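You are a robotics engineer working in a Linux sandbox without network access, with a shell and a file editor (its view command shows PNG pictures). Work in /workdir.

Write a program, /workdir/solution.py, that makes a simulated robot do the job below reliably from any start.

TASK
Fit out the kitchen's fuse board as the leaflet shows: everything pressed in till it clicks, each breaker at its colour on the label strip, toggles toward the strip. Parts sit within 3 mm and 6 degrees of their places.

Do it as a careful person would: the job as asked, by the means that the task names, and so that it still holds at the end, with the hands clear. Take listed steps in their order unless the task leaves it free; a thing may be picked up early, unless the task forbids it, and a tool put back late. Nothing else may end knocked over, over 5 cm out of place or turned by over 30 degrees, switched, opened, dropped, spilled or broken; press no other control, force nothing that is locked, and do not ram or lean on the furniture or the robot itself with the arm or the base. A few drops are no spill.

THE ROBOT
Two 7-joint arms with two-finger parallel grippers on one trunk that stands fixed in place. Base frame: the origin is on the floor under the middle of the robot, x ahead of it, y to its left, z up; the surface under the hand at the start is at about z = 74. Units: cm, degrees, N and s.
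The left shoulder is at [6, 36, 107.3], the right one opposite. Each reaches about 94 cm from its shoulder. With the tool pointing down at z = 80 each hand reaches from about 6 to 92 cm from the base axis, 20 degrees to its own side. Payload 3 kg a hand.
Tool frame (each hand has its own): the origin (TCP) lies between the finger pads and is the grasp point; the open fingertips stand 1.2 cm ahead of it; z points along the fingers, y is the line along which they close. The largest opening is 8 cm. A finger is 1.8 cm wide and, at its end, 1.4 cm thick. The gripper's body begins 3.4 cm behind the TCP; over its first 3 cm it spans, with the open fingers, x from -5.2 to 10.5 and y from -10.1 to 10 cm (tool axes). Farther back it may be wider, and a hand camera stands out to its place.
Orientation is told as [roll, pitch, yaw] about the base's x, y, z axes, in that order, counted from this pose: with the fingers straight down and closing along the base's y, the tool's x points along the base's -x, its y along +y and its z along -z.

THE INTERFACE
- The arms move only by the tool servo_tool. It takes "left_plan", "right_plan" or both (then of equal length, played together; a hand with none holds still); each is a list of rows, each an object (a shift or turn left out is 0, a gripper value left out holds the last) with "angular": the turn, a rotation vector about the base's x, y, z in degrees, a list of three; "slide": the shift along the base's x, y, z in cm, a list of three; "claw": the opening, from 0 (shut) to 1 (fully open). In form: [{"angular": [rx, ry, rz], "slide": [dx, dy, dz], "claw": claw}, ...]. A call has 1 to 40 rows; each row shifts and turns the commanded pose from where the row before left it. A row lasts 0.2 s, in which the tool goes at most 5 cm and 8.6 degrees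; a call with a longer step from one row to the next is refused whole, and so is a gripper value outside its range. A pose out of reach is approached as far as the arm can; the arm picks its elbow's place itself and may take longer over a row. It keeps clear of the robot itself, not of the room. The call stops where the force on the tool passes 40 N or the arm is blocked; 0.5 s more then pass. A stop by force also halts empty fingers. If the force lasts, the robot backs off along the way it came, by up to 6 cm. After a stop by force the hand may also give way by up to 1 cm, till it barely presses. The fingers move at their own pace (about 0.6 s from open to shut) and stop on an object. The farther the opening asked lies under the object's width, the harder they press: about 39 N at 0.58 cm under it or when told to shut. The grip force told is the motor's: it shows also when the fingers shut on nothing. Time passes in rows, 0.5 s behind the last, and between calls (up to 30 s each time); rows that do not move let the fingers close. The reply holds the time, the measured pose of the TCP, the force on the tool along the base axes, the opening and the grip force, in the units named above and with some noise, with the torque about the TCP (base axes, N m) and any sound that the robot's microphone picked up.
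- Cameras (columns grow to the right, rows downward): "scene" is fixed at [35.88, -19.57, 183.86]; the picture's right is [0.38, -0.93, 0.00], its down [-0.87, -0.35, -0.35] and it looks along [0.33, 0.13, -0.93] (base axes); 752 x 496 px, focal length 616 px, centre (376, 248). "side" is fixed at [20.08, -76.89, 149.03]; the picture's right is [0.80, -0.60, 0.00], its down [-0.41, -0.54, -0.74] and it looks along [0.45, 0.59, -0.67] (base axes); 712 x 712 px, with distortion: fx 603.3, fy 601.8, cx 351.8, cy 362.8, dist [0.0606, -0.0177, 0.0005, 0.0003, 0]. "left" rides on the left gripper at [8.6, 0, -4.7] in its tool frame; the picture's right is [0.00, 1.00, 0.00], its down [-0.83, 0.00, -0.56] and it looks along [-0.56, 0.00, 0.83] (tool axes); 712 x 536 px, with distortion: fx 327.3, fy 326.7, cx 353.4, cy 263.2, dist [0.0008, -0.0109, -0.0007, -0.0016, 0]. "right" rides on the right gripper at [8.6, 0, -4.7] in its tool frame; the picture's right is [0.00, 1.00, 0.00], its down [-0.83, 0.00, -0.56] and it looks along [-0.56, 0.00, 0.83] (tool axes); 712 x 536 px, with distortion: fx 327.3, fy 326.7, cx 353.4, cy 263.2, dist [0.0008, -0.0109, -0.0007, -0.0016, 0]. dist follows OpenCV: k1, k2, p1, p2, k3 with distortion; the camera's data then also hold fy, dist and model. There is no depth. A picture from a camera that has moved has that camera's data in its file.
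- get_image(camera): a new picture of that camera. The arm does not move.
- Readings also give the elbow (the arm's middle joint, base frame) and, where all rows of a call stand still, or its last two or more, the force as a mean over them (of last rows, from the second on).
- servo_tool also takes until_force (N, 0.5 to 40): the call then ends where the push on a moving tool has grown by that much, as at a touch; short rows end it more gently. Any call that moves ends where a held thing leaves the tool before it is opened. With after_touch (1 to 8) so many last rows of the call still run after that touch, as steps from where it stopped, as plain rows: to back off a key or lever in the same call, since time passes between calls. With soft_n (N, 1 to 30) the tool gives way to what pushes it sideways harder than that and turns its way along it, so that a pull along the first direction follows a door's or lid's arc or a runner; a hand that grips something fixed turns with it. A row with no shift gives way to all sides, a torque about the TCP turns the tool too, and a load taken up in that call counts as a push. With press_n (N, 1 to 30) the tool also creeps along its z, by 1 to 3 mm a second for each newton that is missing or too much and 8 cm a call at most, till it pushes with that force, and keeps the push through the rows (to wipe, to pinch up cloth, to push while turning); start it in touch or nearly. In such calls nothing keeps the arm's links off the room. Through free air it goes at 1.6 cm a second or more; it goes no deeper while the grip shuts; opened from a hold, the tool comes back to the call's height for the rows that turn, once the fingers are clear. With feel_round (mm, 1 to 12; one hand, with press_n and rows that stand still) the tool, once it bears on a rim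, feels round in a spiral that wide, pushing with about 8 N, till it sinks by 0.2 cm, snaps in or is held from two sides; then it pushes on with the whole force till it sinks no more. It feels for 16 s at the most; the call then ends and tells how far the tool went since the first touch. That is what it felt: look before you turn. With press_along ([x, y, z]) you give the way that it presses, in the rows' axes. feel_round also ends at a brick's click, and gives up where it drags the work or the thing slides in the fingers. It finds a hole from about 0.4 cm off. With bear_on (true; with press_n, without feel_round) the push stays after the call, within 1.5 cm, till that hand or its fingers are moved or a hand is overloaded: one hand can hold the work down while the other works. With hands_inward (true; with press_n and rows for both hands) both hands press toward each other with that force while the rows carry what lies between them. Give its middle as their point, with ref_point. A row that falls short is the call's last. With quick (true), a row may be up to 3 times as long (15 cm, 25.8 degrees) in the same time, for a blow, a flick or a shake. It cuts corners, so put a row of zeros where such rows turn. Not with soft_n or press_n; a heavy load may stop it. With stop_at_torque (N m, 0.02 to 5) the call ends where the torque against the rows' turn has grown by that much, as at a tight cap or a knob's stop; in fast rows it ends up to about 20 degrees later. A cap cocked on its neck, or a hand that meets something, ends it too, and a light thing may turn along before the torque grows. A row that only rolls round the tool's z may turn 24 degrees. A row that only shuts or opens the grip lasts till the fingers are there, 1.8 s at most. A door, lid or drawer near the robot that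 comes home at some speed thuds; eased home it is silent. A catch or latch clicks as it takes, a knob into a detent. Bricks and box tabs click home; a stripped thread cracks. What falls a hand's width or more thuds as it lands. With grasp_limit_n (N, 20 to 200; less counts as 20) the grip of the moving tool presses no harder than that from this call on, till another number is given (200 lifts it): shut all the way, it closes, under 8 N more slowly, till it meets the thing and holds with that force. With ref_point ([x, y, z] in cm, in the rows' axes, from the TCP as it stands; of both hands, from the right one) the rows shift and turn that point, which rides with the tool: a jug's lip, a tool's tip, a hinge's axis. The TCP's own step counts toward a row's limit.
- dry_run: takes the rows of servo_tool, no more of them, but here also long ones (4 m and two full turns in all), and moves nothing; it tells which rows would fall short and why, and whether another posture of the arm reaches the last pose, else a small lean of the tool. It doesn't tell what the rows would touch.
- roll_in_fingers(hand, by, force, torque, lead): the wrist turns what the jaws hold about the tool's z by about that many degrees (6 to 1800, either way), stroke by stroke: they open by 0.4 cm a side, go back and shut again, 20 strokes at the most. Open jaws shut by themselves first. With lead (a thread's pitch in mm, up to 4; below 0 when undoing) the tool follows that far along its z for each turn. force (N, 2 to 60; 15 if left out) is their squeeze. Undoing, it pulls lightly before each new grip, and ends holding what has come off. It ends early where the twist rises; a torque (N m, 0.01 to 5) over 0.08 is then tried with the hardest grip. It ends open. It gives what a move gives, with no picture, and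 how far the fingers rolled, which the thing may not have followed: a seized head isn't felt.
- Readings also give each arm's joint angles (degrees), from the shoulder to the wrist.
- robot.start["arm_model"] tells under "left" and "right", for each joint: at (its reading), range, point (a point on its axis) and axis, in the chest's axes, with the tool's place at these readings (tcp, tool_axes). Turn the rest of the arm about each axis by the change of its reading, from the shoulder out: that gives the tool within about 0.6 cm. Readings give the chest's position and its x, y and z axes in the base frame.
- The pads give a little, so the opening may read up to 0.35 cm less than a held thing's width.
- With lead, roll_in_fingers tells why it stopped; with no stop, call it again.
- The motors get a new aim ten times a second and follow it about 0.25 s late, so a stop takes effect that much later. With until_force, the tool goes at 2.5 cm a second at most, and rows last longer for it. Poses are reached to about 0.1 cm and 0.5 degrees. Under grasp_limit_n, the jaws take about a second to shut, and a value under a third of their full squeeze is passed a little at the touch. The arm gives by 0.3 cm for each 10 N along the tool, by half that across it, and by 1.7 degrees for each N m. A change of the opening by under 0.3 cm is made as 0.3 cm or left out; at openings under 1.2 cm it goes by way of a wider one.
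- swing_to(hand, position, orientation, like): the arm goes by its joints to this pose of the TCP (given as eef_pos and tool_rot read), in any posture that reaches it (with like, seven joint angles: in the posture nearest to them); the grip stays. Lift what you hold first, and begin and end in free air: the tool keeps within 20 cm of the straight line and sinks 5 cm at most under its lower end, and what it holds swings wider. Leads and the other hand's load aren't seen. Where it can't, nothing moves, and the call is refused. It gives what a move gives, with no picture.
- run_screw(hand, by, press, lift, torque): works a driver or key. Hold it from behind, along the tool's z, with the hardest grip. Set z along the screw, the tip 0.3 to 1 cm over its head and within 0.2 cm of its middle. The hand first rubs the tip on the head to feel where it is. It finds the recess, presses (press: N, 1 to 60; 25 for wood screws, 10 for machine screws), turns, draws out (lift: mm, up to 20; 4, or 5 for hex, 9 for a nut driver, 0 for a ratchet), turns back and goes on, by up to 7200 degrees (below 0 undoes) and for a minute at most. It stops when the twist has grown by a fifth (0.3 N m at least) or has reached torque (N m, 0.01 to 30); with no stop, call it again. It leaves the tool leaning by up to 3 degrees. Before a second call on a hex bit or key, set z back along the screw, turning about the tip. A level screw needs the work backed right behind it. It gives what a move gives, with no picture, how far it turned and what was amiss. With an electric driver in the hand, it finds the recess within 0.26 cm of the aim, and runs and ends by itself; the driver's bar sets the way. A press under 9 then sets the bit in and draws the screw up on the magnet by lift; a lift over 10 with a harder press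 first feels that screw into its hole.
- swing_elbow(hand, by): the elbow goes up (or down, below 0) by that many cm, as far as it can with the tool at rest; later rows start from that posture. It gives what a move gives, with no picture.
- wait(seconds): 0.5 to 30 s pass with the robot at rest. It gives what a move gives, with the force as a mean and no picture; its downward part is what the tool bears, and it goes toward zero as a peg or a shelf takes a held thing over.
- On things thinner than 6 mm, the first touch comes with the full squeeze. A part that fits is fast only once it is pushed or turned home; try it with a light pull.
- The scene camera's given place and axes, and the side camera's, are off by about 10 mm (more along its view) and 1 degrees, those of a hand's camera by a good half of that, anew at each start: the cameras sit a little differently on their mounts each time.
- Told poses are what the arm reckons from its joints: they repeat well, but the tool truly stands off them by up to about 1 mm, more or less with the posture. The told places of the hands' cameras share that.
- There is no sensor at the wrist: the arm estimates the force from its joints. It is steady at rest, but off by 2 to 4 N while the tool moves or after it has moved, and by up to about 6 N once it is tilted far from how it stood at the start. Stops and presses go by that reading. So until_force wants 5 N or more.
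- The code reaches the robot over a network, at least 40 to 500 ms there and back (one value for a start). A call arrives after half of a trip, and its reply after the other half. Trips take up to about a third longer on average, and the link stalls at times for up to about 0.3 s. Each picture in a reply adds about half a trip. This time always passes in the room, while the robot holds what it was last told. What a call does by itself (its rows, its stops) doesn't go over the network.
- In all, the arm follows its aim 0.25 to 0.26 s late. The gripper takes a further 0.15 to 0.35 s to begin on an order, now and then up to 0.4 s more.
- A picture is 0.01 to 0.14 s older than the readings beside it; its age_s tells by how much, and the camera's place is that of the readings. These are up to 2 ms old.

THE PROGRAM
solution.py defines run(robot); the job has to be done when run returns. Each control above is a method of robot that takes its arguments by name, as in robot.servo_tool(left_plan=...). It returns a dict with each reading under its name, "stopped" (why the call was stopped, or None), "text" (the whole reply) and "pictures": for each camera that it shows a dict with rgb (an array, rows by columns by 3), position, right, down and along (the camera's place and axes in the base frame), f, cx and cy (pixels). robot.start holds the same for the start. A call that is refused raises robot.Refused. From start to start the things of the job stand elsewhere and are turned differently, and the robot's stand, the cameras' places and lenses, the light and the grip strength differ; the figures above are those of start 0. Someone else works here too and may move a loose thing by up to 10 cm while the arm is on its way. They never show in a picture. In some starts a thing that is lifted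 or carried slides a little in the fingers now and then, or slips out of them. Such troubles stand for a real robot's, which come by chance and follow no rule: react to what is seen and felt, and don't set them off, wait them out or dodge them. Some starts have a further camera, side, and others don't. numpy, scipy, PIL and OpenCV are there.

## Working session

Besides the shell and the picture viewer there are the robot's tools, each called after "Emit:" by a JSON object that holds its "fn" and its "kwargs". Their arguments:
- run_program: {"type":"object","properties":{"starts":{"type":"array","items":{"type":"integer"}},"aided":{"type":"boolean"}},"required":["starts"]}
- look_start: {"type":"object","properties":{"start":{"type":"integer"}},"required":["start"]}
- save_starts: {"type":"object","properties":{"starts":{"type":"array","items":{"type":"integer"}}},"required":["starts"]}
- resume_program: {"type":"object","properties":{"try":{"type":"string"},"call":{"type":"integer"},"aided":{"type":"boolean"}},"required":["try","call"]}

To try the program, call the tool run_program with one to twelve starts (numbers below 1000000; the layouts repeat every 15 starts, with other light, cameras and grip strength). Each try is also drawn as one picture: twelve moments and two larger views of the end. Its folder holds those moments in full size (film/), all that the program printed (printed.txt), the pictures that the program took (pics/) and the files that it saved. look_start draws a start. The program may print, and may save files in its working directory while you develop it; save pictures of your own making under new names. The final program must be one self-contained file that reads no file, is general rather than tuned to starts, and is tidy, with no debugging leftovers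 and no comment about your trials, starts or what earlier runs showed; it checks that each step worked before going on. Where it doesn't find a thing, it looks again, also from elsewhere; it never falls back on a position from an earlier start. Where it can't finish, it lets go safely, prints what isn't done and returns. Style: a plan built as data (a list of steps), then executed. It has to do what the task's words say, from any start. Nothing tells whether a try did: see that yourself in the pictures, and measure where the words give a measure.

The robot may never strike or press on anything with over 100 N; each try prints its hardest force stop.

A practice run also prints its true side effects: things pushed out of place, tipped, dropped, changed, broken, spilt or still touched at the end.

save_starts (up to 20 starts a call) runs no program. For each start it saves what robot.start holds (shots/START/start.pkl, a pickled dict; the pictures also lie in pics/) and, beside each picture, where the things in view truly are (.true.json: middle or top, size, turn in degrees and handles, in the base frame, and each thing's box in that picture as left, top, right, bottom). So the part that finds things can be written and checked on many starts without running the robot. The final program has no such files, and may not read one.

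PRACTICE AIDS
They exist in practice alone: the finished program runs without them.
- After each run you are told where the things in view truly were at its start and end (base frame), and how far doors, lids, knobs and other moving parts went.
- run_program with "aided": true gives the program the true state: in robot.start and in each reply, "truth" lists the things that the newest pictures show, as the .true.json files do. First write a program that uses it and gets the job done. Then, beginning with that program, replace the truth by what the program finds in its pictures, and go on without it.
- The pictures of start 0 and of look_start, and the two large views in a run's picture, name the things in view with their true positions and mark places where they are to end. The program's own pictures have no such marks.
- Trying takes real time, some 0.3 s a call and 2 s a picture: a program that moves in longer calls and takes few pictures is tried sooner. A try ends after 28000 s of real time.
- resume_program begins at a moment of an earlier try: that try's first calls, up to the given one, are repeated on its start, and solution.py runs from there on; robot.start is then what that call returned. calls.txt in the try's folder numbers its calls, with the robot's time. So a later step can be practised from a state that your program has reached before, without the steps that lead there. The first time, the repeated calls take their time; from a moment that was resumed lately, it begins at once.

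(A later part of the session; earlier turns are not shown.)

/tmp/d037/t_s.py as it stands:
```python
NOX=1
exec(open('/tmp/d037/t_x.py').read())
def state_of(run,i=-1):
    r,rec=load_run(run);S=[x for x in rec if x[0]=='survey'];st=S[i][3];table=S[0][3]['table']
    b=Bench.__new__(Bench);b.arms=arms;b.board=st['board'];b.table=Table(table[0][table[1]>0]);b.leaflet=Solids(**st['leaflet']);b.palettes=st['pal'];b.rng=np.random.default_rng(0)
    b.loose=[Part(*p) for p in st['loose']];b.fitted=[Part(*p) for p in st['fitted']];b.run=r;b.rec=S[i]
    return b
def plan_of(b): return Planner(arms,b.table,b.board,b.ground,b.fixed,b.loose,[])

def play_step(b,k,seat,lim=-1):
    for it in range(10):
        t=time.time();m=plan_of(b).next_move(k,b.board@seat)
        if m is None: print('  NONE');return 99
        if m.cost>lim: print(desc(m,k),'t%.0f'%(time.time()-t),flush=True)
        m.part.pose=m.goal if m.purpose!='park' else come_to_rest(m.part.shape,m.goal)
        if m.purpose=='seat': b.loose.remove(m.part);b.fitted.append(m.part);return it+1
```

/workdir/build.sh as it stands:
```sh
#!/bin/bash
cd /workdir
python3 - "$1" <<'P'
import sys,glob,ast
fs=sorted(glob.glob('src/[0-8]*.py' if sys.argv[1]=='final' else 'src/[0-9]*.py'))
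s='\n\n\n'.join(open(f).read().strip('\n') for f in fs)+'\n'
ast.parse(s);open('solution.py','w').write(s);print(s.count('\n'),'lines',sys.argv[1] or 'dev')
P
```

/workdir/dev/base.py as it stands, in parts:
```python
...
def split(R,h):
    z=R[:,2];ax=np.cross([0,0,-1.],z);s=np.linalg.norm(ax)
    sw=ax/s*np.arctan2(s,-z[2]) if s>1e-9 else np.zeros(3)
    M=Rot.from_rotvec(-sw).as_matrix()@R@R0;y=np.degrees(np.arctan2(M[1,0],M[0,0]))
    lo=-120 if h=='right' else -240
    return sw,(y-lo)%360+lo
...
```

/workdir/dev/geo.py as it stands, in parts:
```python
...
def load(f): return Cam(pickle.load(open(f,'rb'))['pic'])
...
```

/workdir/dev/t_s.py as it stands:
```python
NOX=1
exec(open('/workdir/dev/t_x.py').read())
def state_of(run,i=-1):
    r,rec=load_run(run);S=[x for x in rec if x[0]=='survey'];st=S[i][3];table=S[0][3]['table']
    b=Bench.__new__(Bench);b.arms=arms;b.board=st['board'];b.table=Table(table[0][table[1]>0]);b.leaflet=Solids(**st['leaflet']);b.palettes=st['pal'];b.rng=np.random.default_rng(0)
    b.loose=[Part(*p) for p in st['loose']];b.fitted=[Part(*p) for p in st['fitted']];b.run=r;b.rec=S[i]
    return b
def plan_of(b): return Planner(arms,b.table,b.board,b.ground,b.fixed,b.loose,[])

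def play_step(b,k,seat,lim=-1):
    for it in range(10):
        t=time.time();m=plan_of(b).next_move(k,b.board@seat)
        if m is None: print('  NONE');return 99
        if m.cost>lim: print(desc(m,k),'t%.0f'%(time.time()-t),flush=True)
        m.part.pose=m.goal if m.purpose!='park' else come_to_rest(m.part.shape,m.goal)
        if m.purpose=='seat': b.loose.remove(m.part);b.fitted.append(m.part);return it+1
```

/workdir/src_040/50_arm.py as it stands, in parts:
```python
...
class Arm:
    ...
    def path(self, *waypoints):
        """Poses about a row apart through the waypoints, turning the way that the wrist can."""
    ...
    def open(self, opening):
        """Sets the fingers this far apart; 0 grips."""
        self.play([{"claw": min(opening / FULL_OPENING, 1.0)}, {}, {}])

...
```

View /workdir/v/a.png

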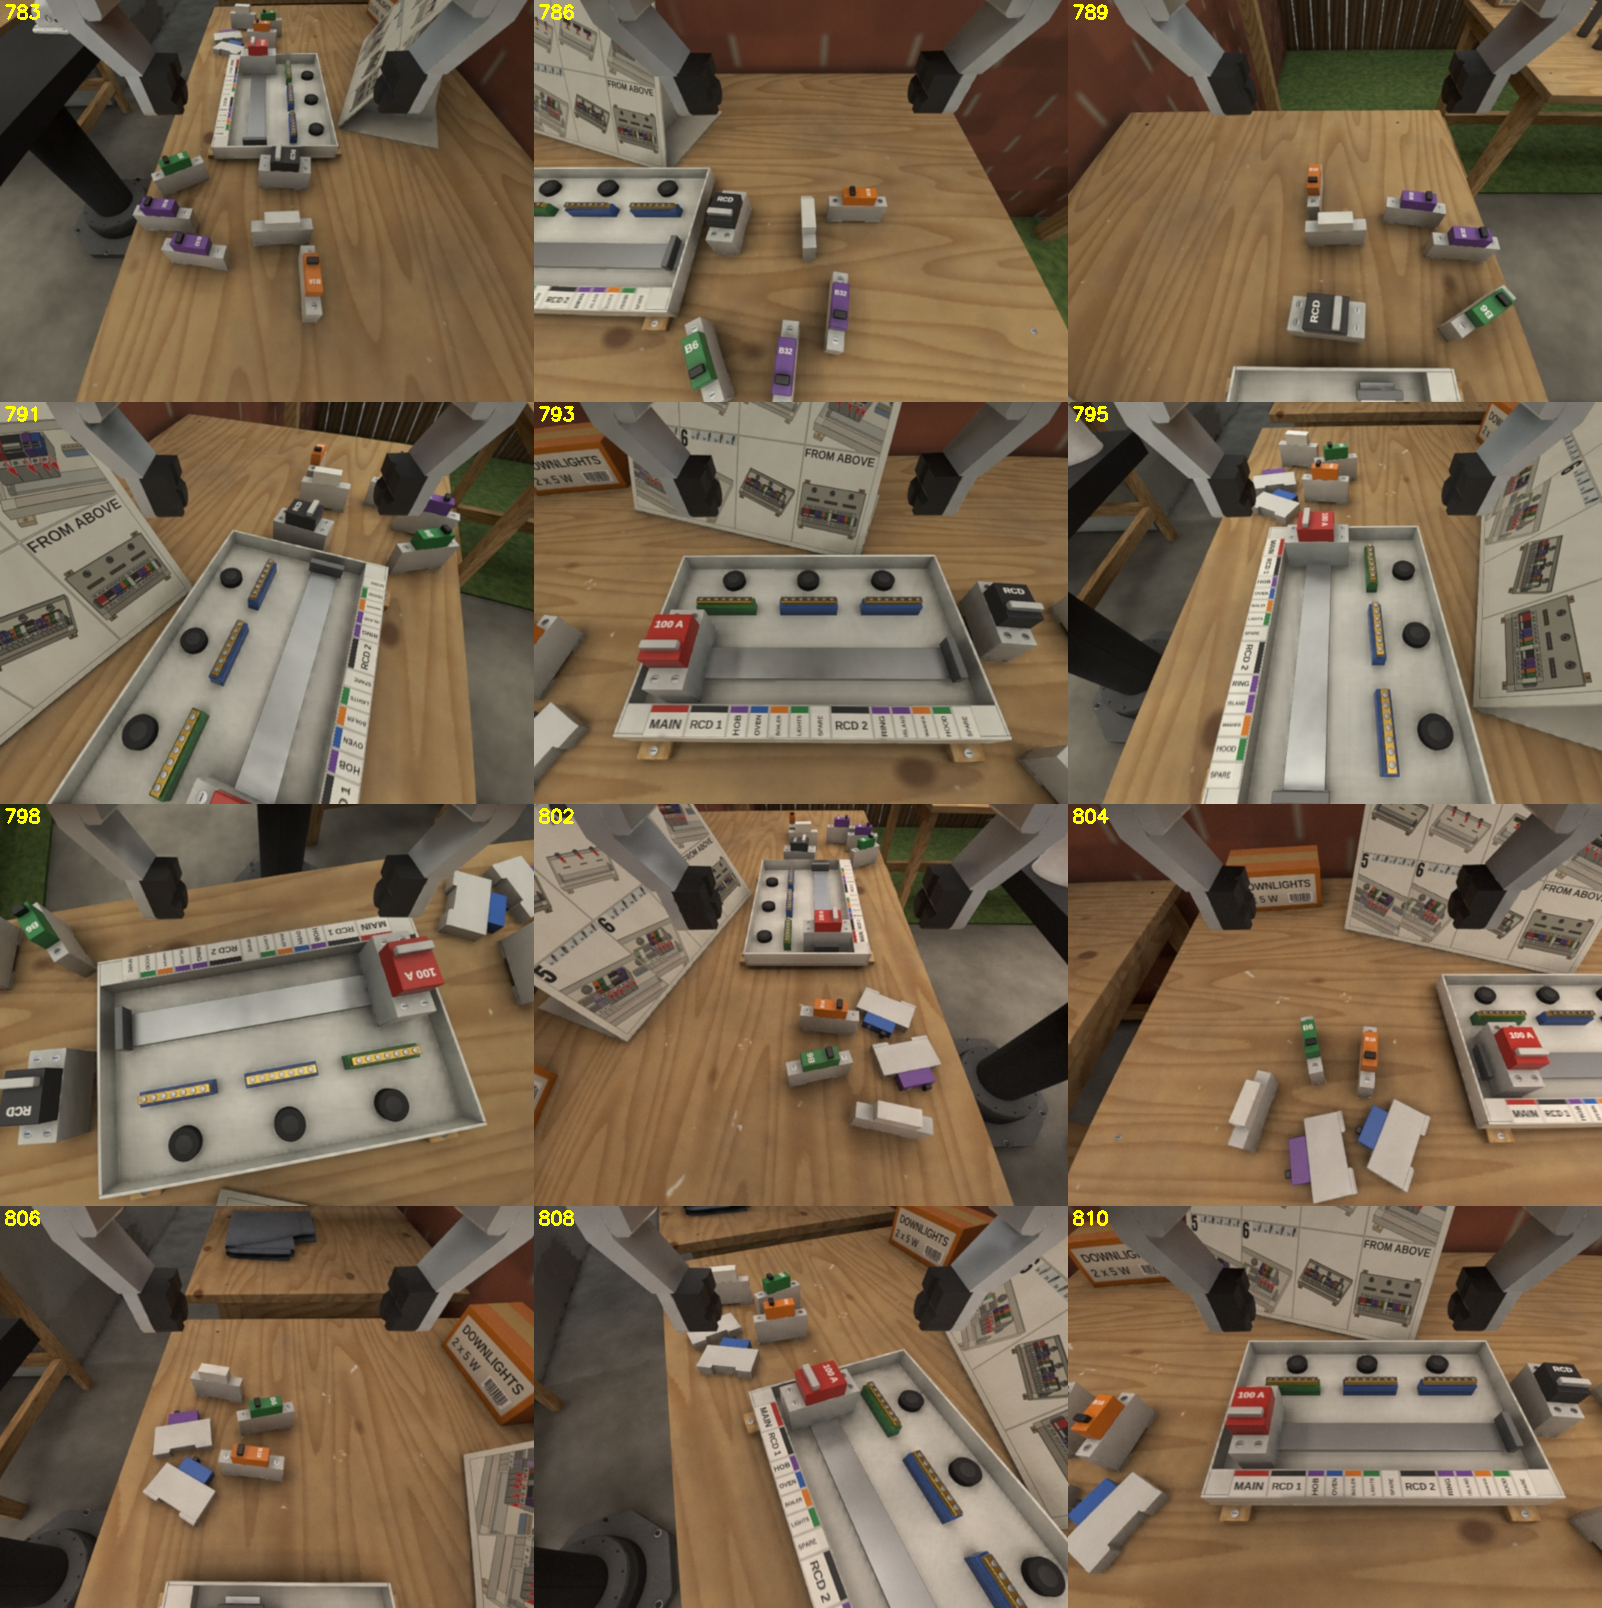

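```bash
cd /workdir; export OMP_NUM_THREADS=1; sed -n 769,782p runs/040_start1214/calls.txt | tr '\n' ';'; echo; sed -n 144,160p runs/040_start1214/calls.txt | tr '\n' ';'; echo; python3 - <<'E'
import glob,os,json,cv2,numpy as np
r='/workdir/runs/040_start1214'
fs=sorted((f for f in glob.glob(r+'/pics/*.png') if '/000_' not in f),key=lambda f:int(os.path.basename(f).split('_')[0]))
cs=[int(l.split()[0]) for l in open(r+'/calls.txt') if 'get_image' in l];ims=[]
s=[l.split()[3] for l in open(r+'/calls.txt')]
ds=[i+1 for i,x in enumerate(s) if x=='dry_run']
want=[next(c for c in cs if c>d) for d in ds if 140<d<530 or 765<d<780]
for c,f in zip(cs,fs):
    if c in want:
        j=json.load(open(f[:-3]+'json'));R=np.array([j['right'],j['down'],j['along']]).T;C=np.array([(0,1,0),(-.83,0,-.56),(-.56,0,.83)]).T;T=R@np.linalg.inv(C);p=j['position']-T@[8.6,0,-4.7]
        print(c,os.path.basename(f),'tcp',p.round(1),'z',T[:,2].round(2),'x',T[:,0].round(2))
        im=cv2.resize(cv2.imread(f)[::-1,::-1].copy(),(534,402));cv2.putText(im,str(c),(4,18),0,.6,(0,255,255),2);ims.append(im)
while len(ims)%3: ims.append(ims[0]*0)
cv2.imwrite('/workdir/v/a.png',np.vstack([np.hstack(ims[k:k+3]) for k in range(0,len(ims),3)]))
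E
```

```text
769 1671.4 s dry_run;770 1673.0 s servo_tool;771 1678.2 s servo_tool;772 1678.2 s get_image;773 1679.3 s servo_tool;774 1681.7 s servo_tool;775 1682.6 s servo_tool;776 1684.7 s servo_tool;777 1685.8 s servo_tool;778 1687.8 s servo_tool;779 1689.3 s servo_tool;780 1690.3 s servo_tool;781 1691.7 s servo_tool;782 1696.6 s servo_tool;
144 292.2 s dry_run;145 293.7 s servo_tool;146 300.1 s servo_tool;147 300.2 s get_image;148 301.2 s servo_tool;149 306.1 s servo_tool;150 307.2 s servo_tool;151 308.8 s servo_tool;152 309.9 s servo_tool;153 314.7 s servo_tool;154 315.5 s swing_elbow;155 315.6 s get_image;156 319.2 s servo_tool;157 319.3 s get_image;158 322.9 s servo_tool;159 322.9 s get_image;160 325.7 s servo_tool;
147 176_right.png tcp [ 92.5 -36.8  86.5] z [ 0.7  -0.02 -0.71] x [ 0.71 -0.02  0.7 ]
207 242_right.png tcp [ 92.4 -36.8  86.6] z [ 0.7  -0.02 -0.71] x [ 0.71 -0.02  0.7 ]
264 304_right.png tcp [ 92.5 -36.9  86.6] z [ 0.7  -0.02 -0.71] x [ 0.71 -0.02  0.7 ]
322 365_right.png tcp [ 92.4 -36.8  86.5] z [ 0.7  -0.01 -0.71] x [ 0.71 -0.02  0.7 ]
381 427_right.png tcp [ 92.5 -36.7  86.5] z [ 0.7  -0.01 -0.71] x [ 0.71 -0.02  0.7 ]
440 489_right.png tcp [ 92.6 -36.9  86.5] z [ 0.7  -0.02 -0.71] x [ 0.71 -0.01  0.7 ]
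497 549_right.png tcp [ 92.3 -39.5  86.7] z [ 0.61 -0.35 -0.71] x [ 0.61 -0.35  0.7 ]
517 569_right.png tcp [ 91.7 -43.9  85.9] z [ 0.55 -0.16 -0.82] x [ 0.79 -0.24  0.57]
772 832_right.png tcp [59.9  1.9 83.9] z [-0.    0.01 -1.  ] x [ 0.12 -0.99 -0.01]
```

View /workdir/v/a.png

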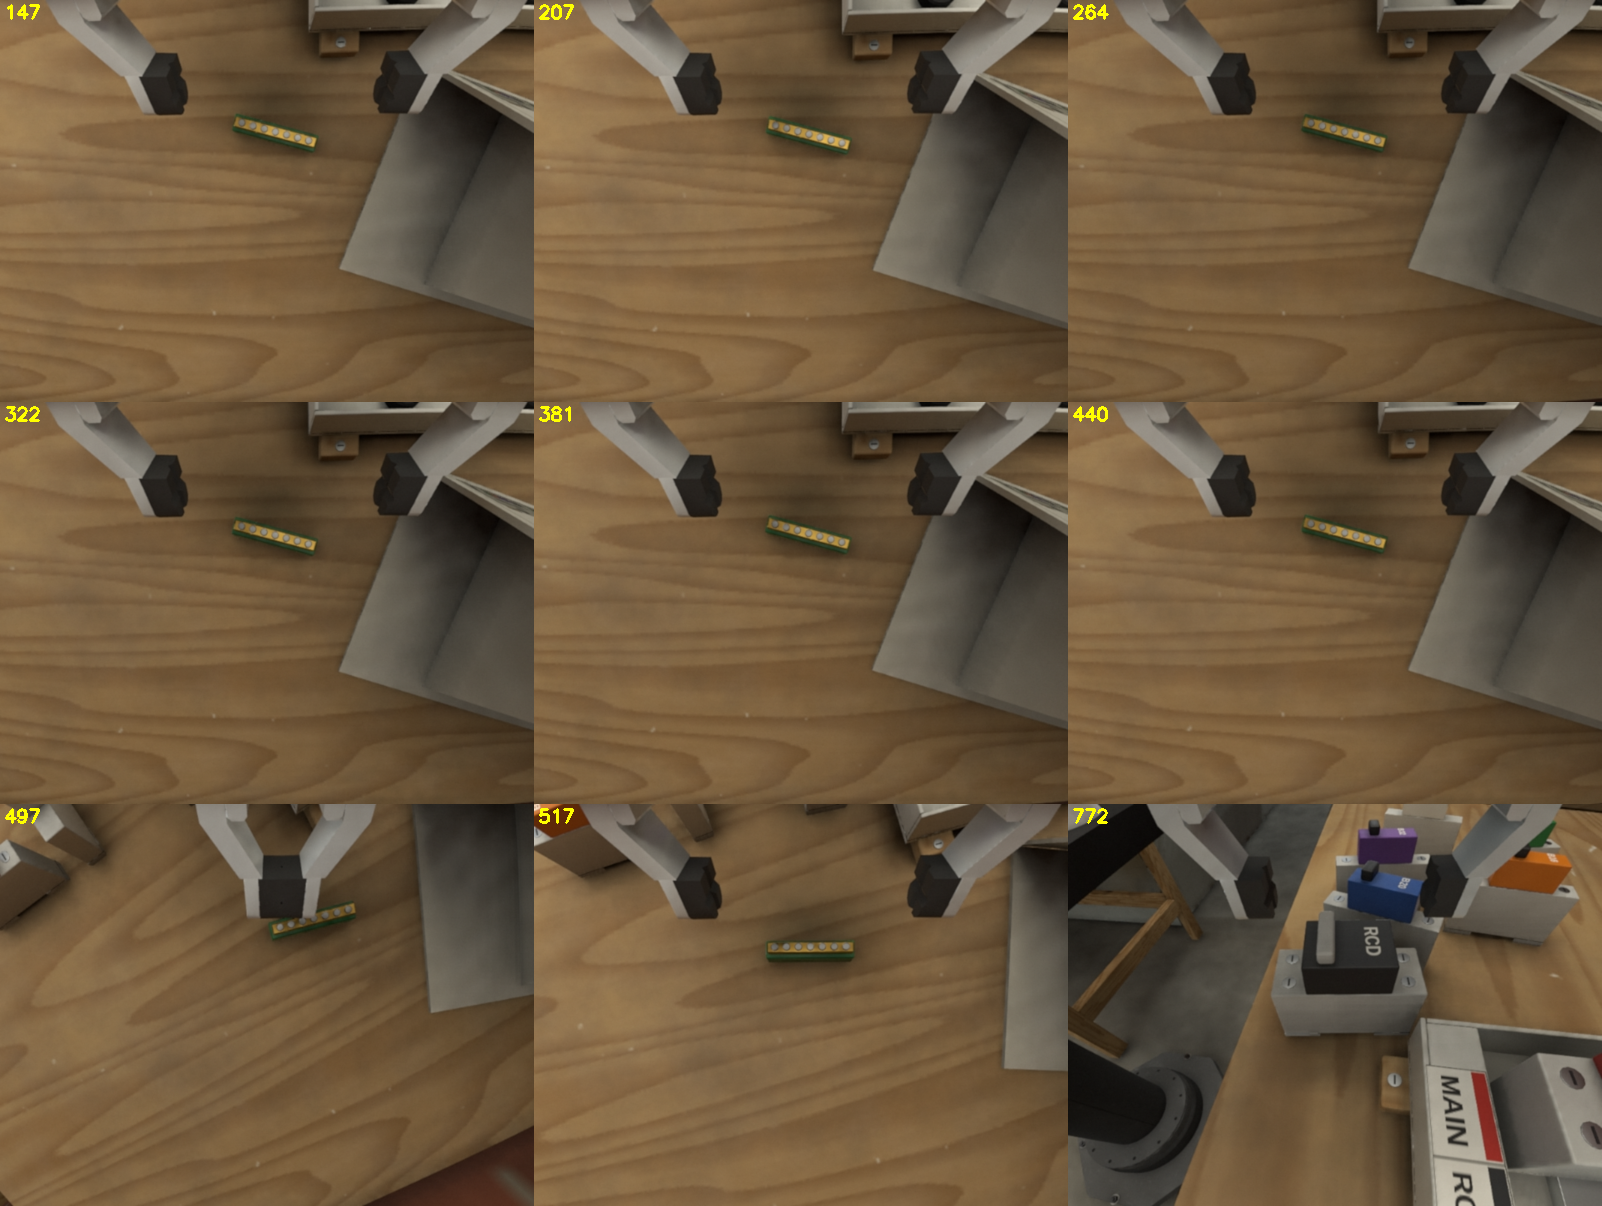

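```bash
cd /workdir; export OMP_NUM_THREADS=1; cat dev/t_slips.py; cat dev/mkresume.py; python3 dev/t_slips.py 028 029 034 037 039 2>&1 | cut -c1-170 | tail -50
```

```text
import glob,re,sys
for f in sorted(f for a in sys.argv[1:] for f in glob.glob('/workdir/runs/%s*/log.txt'%a)):
    L=open(f).read().split('\n');n=sum(l.startswith('MOVE') for l in L);print(f[14:-8],n,'moves')
    for i,l in enumerate(L):
        if 'left the tool' in l:
            mv=next(x for x in L[i::-1] if x.startswith('MOVE'));m=re.search(r': (\w+) ([\w ]+?) \[\s*([-\d.]+)\s+([-\d.]+).*w([\d.]+)/',mv)
            nx=next((x for x in L[i:] if x.startswith(('parts','MOVE'))),'');ins=[x for x in L[i:L.index(nx,i)] if 'INSPECT' in x and 'None' not in x.split('->')[1][:6]]
            print('   ',m.group(2),'w'+m.group(5),'from',m.group(3),m.group(4),'row',re.search(r'row (\d+)',l[l.index('stopped'):]).group(1),'of',re.search(r' n(\d+)',l).group(1),'at',re.search(r'\[[^]]*\]',l).group(0),'thud'*('thud' in l),'->',re.sub(r'\s+',' ',ins[-1].split('->')[1].split('q0')[0]) if ins else re.search(r'missing \[[^]]*\]',nx+'missing []').group(0))
"""usage: mkresume.py <run> <survey index> : dev build that goes on from a survey with the recorded state"""
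import sys,pickle,base64,subprocess,re,glob
run,idx=sys.argv[1],int(sys.argv[2]);r=glob.glob('/workdir/runs/%s'%run)[0]
S=[x for x in pickle.load(open(r+'/rec.pk','rb')) if x[0]=='survey']
st=dict(S[idx][3]);t=S[0][3]['table'];st['table']=t[0][t[1]>0];st['kinds']=S[idx][2];st['all']=S[0][2]
st['loose']=S[idx-1][3]['loose'] if len(sys.argv)>3 else st['loose']
st['mounts']=re.search(r"\{.*\}",next(l for l in open(r+'/log.txt') if l.startswith('board')))[0]
st['arm_model']=pickle.load(open('/workdir/shots/0/start.pkl','rb'))['arm_model']
subprocess.run('./build.sh',cwd='/workdir')
open('/workdir/solution.py','a').write('''
import base64
ST=pickle.loads(base64.b64decode(%r))
def _run(robot):
    robot.start={'arm_model':ST['arm_model'],**robot.start}
    b=Bench(robot);b.board=ST['board'];b.table=Table(ST['table']);b.leaflet=Solids(**ST['leaflet']);b.palettes=ST['pal'];b.mounts=eval(ST['mounts'],{'array':np.array})
    b.fitted=[Part(*p) for p in ST['fitted']];b.loose=[p for p in (Part(*p) for p in ST['loose']) if p.standing]
    plan=make_plan([(k.split()[0],y) for k,y in zip(ST['all'][6:],(12.6,9,6.3,4.5,2.7,.9,-.9,-3.6,-6.3,-8.1,-9.9,-11.7,-13.5))])[len(b.fitted):]
    b.survey([s.kind for s in plan]);Fitter(b).carry_out(plan[0],[s.kind for s in plan]);print('step done');b.make_room_for(None)
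'''%base64.b64encode(pickle.dumps(st)))
029_start100 32 moves
    grommet w3.0 from 60.47 -7.55 row 11 of 12 at [82.02, -26.14, 82.06]  ->  [ 77.92 -22.8 76.37] up[-0. 0. 1.] q1.65 [('cable grommet', [77.9, -22.7, 76.3], 0)]
    purple module w4.5 from 62.83 -54.59 row 8 of 15 at [66.19, -43.05, 91.07] thud ->  [ 64.77 -47.87 77.64] up[-0. -0. 1.] 
    purple module w4.5 from 75.35 27.07 row 13 of 13 at [61.77, 14.68, 89.29]  ->  [61.57 14.74 77.64] up[-0. -0. 1.] 
    orange module w4.5 from 78.96 10.65 row 6 of 6 at [66.33, 8.7, 83.07]  ->  [68.77 11.53 74.85] up[ 0. -1. 0.] 
    green module w4.5 from 64.97 11.95 row 5 of 17 at [65.03, 10.65, 91.03]  ->  [64.35 9.31 74.85] up[-0. 1. 0.] 
029_start101 28 moves
    grommet w3.0 from 76.86 25.76 row 6 of 19 at [58.99, -11.93, 82.35]  ->  [ 55.18 -12.78 74.23] up[-0. 0.01 1. ] q1.42 [('cable grommet', [55.2, -12.8, 74.8], 180)]
    grommet w3.0 from 55.18 -12.78 row 26 of 26 at [83.21, -26.79, 82.0]  ->  [ 80.31 -24.03 76.38] up[ 0. -0. -1.] q1.18 [('cable grommet', [80.3, -24.0, 76.3], 180)]
029_start102 28 moves
    green bar w7.0 from 75.5 -64.46 row 6 of 21 at [76.05, -54.86, 85.07] thud ->  [ 71.95 -62.14 74.69] up[-1. -0. -0.] q1.04 [('green earth bar', [71.8, -62.3, 74.7], 9
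029_start103 24 moves
029_start104 29 moves
    blue bar w1.4 from 58.99 -16.5 row 12 of 12 at [78.53, -26.9, 81.43]  ->  [ 77.31 -26.24 76.8 ] up[0. 0. 1.] q1.07 [('blue neutral bar', [77.3, -26.3, 76.7], 0)]
    orange module w4.5 from 71.87 12.59 row 10 of 17 at [71.65, -4.6, 91.14] thud ->  [70.75 1.13 77.64] up[-0. 0. 1.] 
029_start105 26 moves
034_start106 30 moves
    orange module w4.5 from 74.68 -47.41 row 4 of 15 at [74.6, -47.66, 90.01]  ->  [ 74.85 -47.39 77.64] up[-0. 0. 1.] 
    orange module w4.5 from 74.85 -47.39 row 5 of 15 at [74.67, -45.79, 91.06]  ->  [ 79.93 -62.35 74.92] up[ 0.01 1. -0.01] 
    white module w4.5 from 74.06 -59.95 row 2 of 2 at [73.58, -59.2, 84.0]  ->  [ 73.63 -59.43 77.3 ] up[-0. 0. 1.] q1.16 []
034_start107 27 moves
034_start108 31 moves
    purple module w4.5 from 61.5 15.82 row 4 of 18 at [61.54, 15.51, 90.52]  ->  [61.03 15.69 77.64] up[-0. -0. 1.] 
    green module w4.5 from 65. 11.98 row 8 of 17 at [66.98, -0.58, 91.01] thud ->  [77.75 3.52 76.88] up[-0.46 0.86 -0.23] 
034_start109 30 moves
    white module w4.5 from 73.22 -52.84 row 4 of 15 at [73.25, -53.13, 90.15]  ->  [ 70.14 -51.72 74.85] up[ 0. -1. -0.] 
034_start110 28 moves
034_start1204 28 moves
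037_start111 29 moves
    purple module w4.5 from 64.27 -46.33 row 4 of 17 at [65.68, -45.32, 88.91]  ->  [ 64.34 -50.25 74.85] up[0. 1. 0.] 
    purple module w4.5 from 70. -50.93 row 7 of 12 at [71.46, -36.39, 86.14]  ->  [ 71.08 -40.98 77.64] up[-0. 0. 1.] q1.05 [('purple breaker', [71.0, -41.1, 77.6], 0)]
037_start112 25 moves
037_start113 29 moves
    blue bar w1.4 from 82.01 6.69 row 6 of 10 at [77.33, -0.68, 81.7]  ->  [ 74.2 -40.58 77.28] up[ 0.01 -0.03 1. ] 
037_start114 30 moves
    green bar w7.0 from 71.5 -22.96 row 4 of 24 at [72.31, -21.11, 80.25]  ->  [ 72.02 -22.02 77.55] up[0. 0. 1.] 
    blue bar w1.4 from 85.83 5.68 row 4 of 14 at [84.44, 4.1, 82.19]  ->  [85.13 5.74 75.25] up[0. 0. 1.] 
    orange module w4.5 from 77.9 12.5 row 5 of 7 at [72.61, 9.56, 82.33]  ->  [77.93 12.43 77.64] up[-0. 0. 1.] 
037_start115 26 moves
037_start116 25 moves
039_start110 28 moves
039_start113 29 moves
    green module w4.5 from 69.74 8.34 row 4 of 16 at [70.81, 4.13, 84.89]  ->  [69.96 8.06 77.64] up[-0. 0. 1.] 
039_start99 37 moves
    black module w4.5 from 77.97 -41.91 row 5 of 16 at [77.96, -35.08, 86.29]  ->  [ 78.68 -41.26 77.64] up[-0. 0. 1.] 
    blue module w4.5 from 62.91 19.34 row 5 of 15 at [68.45, 12.93, 86.68]  ->  [62.77 29. 77.3 ] up[-0. 0. 1.] 
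    orange module w4.5 from 61.42 -35.19 row 9 of 13 at [71.5, -21.99, 86.25]  ->  [62.77 28.98 77.3 ] up[-0. 0. 1.] 
    orange module w4.6 from 81.64 -27.65 row 18 of 21 at [72.28, -61.93, 78.54]  ->  [62.76 28.98 77.3 ] up[-0. 0. 1.] 
    orange module w4.5 from 77.86 12.38 row 4 of 13 at [76.59, 5.44, 83.05]  ->  [62.77 28.98 77.3 ] up[-0. 0. 1.] 
    purple module w4.5 from 60.98 -45.88 row 7 of 13 at [71.45, -37.41, 85.93]  ->  [62.77 28.99 77.3 ] up[-0. 0. 1.] 
```

```bash
cd /workdir; export OMP_NUM_THREADS=1; python3 dev/t_carry.py -v 029_start104 | cut -c1-200
```

```text
  grommet: r (77,-60) w3.0/4.6 o0.0 20/58/66.4 -> seat 20/0/68.8 c2.2 risk 0.9>0.4 z 77/3 78/9 79/9 79/9 80/9 81/5 82/5 82/5 83/5
  grommet: r (73,-54) w3.0/4.6 o0.0 5/41/60.3 -> seat 5/0/69.8 c2.1 risk 0.9>0.5 z 73/9 74/9 76/9 78/9 80/7 81/5 83/5
  grommet: l (77,29) w3.0/4.6 o0.0 5/-101/64.1 -> park[71. -8.] up0 5/-29/68.9 c7.7 risk 1.2>0.4 z 77/3 77/9 77/8 77/8 77/8 74/6 71/5
  grommet: r (71,-8) w3.0/4.6 o0.0 5/45/61.4 -> seat 5/0/68.0 c1.0 risk 0.1>0.1 z 71/4 75/4 78/4 82/5
  green bar: r orange module(76,-46) w4.5/6.1 o0.3 0/100/62.2 -> park[ 78. -57.] up0 0/0/66.7 c0.6 risk 0.2>0.1 z 76/6 77/9 78/9 78/9 78/9 78/9 78/9 78/8
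  green bar: r (94,-37) w7.0/8.0 o1.0 45/178/69.7 -> park[ 69. -63.] up0 45/-104/66.0 c21.4 risk 6.0>2.1 z 94/6 92/6 91/6 90/6 89/8 88/10 87/10 86/10 85/10 84/10 83/10 82/11 81/11 79/12 78/12 77/11 76
  green bar: r (69,-63) w7.0/8.0 o0.0 5/60/61.0 -> seat 5/0/68.5 c0.3 risk 1.6>0.6 z 69/4 72/9 75/9 77/9 79/9 79/9 79/6 79/5 79/5 79/5
  blue bar: l (81,18) w7.0/8.0 o0.0 5/-187/70.6 -> park[71. -8.] up0 5/-29/69.0 c10.1 risk 0.6>0.2 z 81/2 80/7 80/7 79/7 79/8 78/9 78/9 77/9 77/8 77/6 76/6 73/6
  blue bar: r (71,-8) w7.0/8.0 o0.0 0/150/63.0 -> seat 0/0/66.9 c1.0 risk 0.1>0.1 z 71/5 72/5 73/6 73/6 74/6 75/6 75/5 76/5 77/5 77/5 78/5 79/5
  blue bar: l (84,5) w1.4/3.8 o1.1 30/-58/70.6 -> park[71. -8.] up0 30/0/64.9 c17.8 risk 0.2>0.2 z 84/6 81/7 79/7 76/7 74/7 71/6
  blue bar: r (71,-8) w1.4/3.0 o0.0 5/180/61.5 -> seat 5/90/65.3 c2.4 risk 0.1>0.1 z 71/6 73/6 74/6 75/6 76/6 77/6 78/6
  red module: l (72,7) w4.5/6.1 o0.3 5/-84/63.4 -> seat 5/-89/67.6 c0.1 risk 0.1>0.1 z 72/2 72/6 71/6
  black module: r (60,2) w4.5/6.1 o0.3 0/97/57.6 -> seat 0/90/62.5 c0.0 risk 5.1>2.4 z 60/6 66/8 71/11 71/11
  purple module: r (59,-48) w4.5/6.1 o0.3 0/85/46.2 -> seat 0/90/61.5 c0.9 risk 9.1>1.8 z 59/2 65/2 72/9 71/9 71/9 71/9 71/11
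  blue module: r (62,8) w4.5/6.1 o0.3 0/72/62.4 -> seat 0/90/60.9 c0.9 risk 4.8>1.0 z 62/2 68/2 72/11 72/11 71/11
  orange module: r (78,-57) w4.5/6.1 o0.3 0/0/66.7 -> seat 0/90/60.3 c0.9 risk 1.4>0.8 z 78/9 78/9 78/10 78/10 78/10 78/10 76/10 71/11
  green module: r (60,-39) w4.5/6.1 o0.3 0/119/45.5 -> seat 0/90/59.8 c0.9 risk 6.9>1.7 z 60/2 65/7 71/9 71/9 71/9 71/11
  white module: r (76,-50) w4.5/6.1 o0.3 0/92/62.8 -> seat 0/90/59.3 c0.9 risk 1.3>0.6 z 76/2 76/9 76/9 76/9 76/9 74/11
  black module: r (77,-39) w4.5/6.1 o0.3 0/84/62.2 -> seat 0/90/58.6 c0.0 risk 0.7>0.3 z 77/6 77/6 77/6 73/10
  purple module: r (65,-53) w4.5/6.1 o0.3 0/81/52.7 -> seat 0/90/58.1 c0.9 risk 4.0>0.6 z 65/2 68/2 72/2 72/6 72/6 71/11
  purple module: r (62,15) w4.5/6.1 o0.3 0/99/67.1 -> seat 0/90/57.8 c0.9 risk 6.9>3.3 z 62/7 66/9 70/9 71/11 71/11 71/11 71/11
  orange module: r (72,13) w4.5/6.1 o0.3 10/82/70.9 -> seat 10/90/57.1 c4.2 risk 2.1>1.5 z 72/2 72/6 72/11 72/11 72/11 72/11 71/11
  green module: l (74,20) w4.5/6.1 o0.3 0/-78/61.2 -> park[68.  9.] up0 0/-119/59.2 c7.7 risk 0.0>0.0 z 74/2 72/2 70/2 68/3
  green module: r (68,9) w4.5/6.1 o0.3 0/60/67.8 -> seat 0/90/57.3 c1.0 risk 3.1>1.7 z 68/2 70/6 72/11 72/11 72/11 72/11 72/11
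  white module: l (66,26) w4.5/6.1 o0.3 0/-101/52.1 -> park[68.  9.] up0 0/-119/59.2 c7.9 risk 0.1>0.1 z 66/2 68/2 68/2 68/3
  white module: r (68,9) w4.5/6.1 o0.3 0/60/67.8 -> seat 0/90/57.1 c1.0 risk 3.2>1.7 z 68/2 70/6 72/11 72/11 72/11 72/11 72/11
029_start104 moves 26 risk 60.6>22.2 length 990>969 t30 carry1.2 g(71,-8) m(78,-57) b(69,-63) b(71,-8) b(71,-8) m(68,9) m(68,9)
```

```bash
cd /workdir; ls; ls src dev runs | head -150; wc -l src/*.py; cmp solution.py dev/final_040.py && echo same
```

```text
build.sh
dev
pics
runs
shots
solution.py
src
src_020
src_025
src_026
src_026a
src_026b
src_027
src_029
src_032
src_033
src_035
src_037
src_040
src_rake
start0
v
dev:
base.py
cal.pk
closeups.py
col.pk
crop.py
dims.pk
e30.py
e31.py
e32.py
ed.py
edgefit.py
final_032.py
final_035.py
final_040.py
fitboard.py
found.pk
geo.py
h3.pk
head.py
lib.py
mk1200.py
mkresume.py
show.py
stress.py
t1.py
t_a.py
t_b.py
t_cal.py
t_cal2.py
t_cal3.py
t_cal4.py
t_cal5.py
t_cap.py
t_carry.py
t_col.py
t_col2.py
t_dims.py
t_drop.py
t_edge.py
t_es.py
t_ev.py
t_fa.py
t_fa2.py
t_fall.py
t_find.py
t_first.py
t_first2.py
t_fit.py
t_h.py
t_h2.py
t_h3.py
t_hb.py
t_hold.py
t_hold2.py
t_hook.py
t_hr.py
t_hue.py
t_hv.py
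t_ins.py
t_last.py
t_lost.py
t_lw.py
t_mv.py
t_nc.py
t_p1.py
t_pad.py
t_place.py
t_plan.py
t_q.py
t_rake.py
t_rake2.py
t_riv.py
t_rk2.py
t_rk3.py
t_s.py
t_sl2.py
t_slips.py
t_st2.py
t_st3.py
t_st4.py
t_st5.py
t_st6.py
t_st7.py
t_strip.py
t_sym.py
t_tab.py
t_tog.py
t_tray.py
t_why.py
t_x.py
t_y.py
tours.pk
x_drag.py

runs:
002_start1
003_start1
004_start1
005_start1
006_start1
007_start1
008_start15
008_start17
008_start18
008_start20
008_start22
008_start26
009_start17
009_start18
010_start30
010_start43
011_start31
011_start32
011_start33
011_start34
011_start35
011_start36
011_start37
011_start38
011_start39
011_start40
011_start41
011_start42
012_start31
013_start31
014_start31
015_start31
015_start34
015_start36
016_start17
016_start18
016_start44
016_start45
016_start50
016_start51
016_start52
016_start53
016_start54
016_start55
016_start56
016_start58
018_start56
019_start56
020_start17
020_start44
020_start45
020_start56
020_start59
020_start61
   139 src/10_geometry.py
   166 src/20_shapes.py
   169 src/30_view.py
   382 src/40_find.py
   206 src/50_arm.py
   333 src/60_grasp.py
   291 src/70_bench.py
   227 src/80_job.py
    86 src/90_debug.py
  1999 total
same
```

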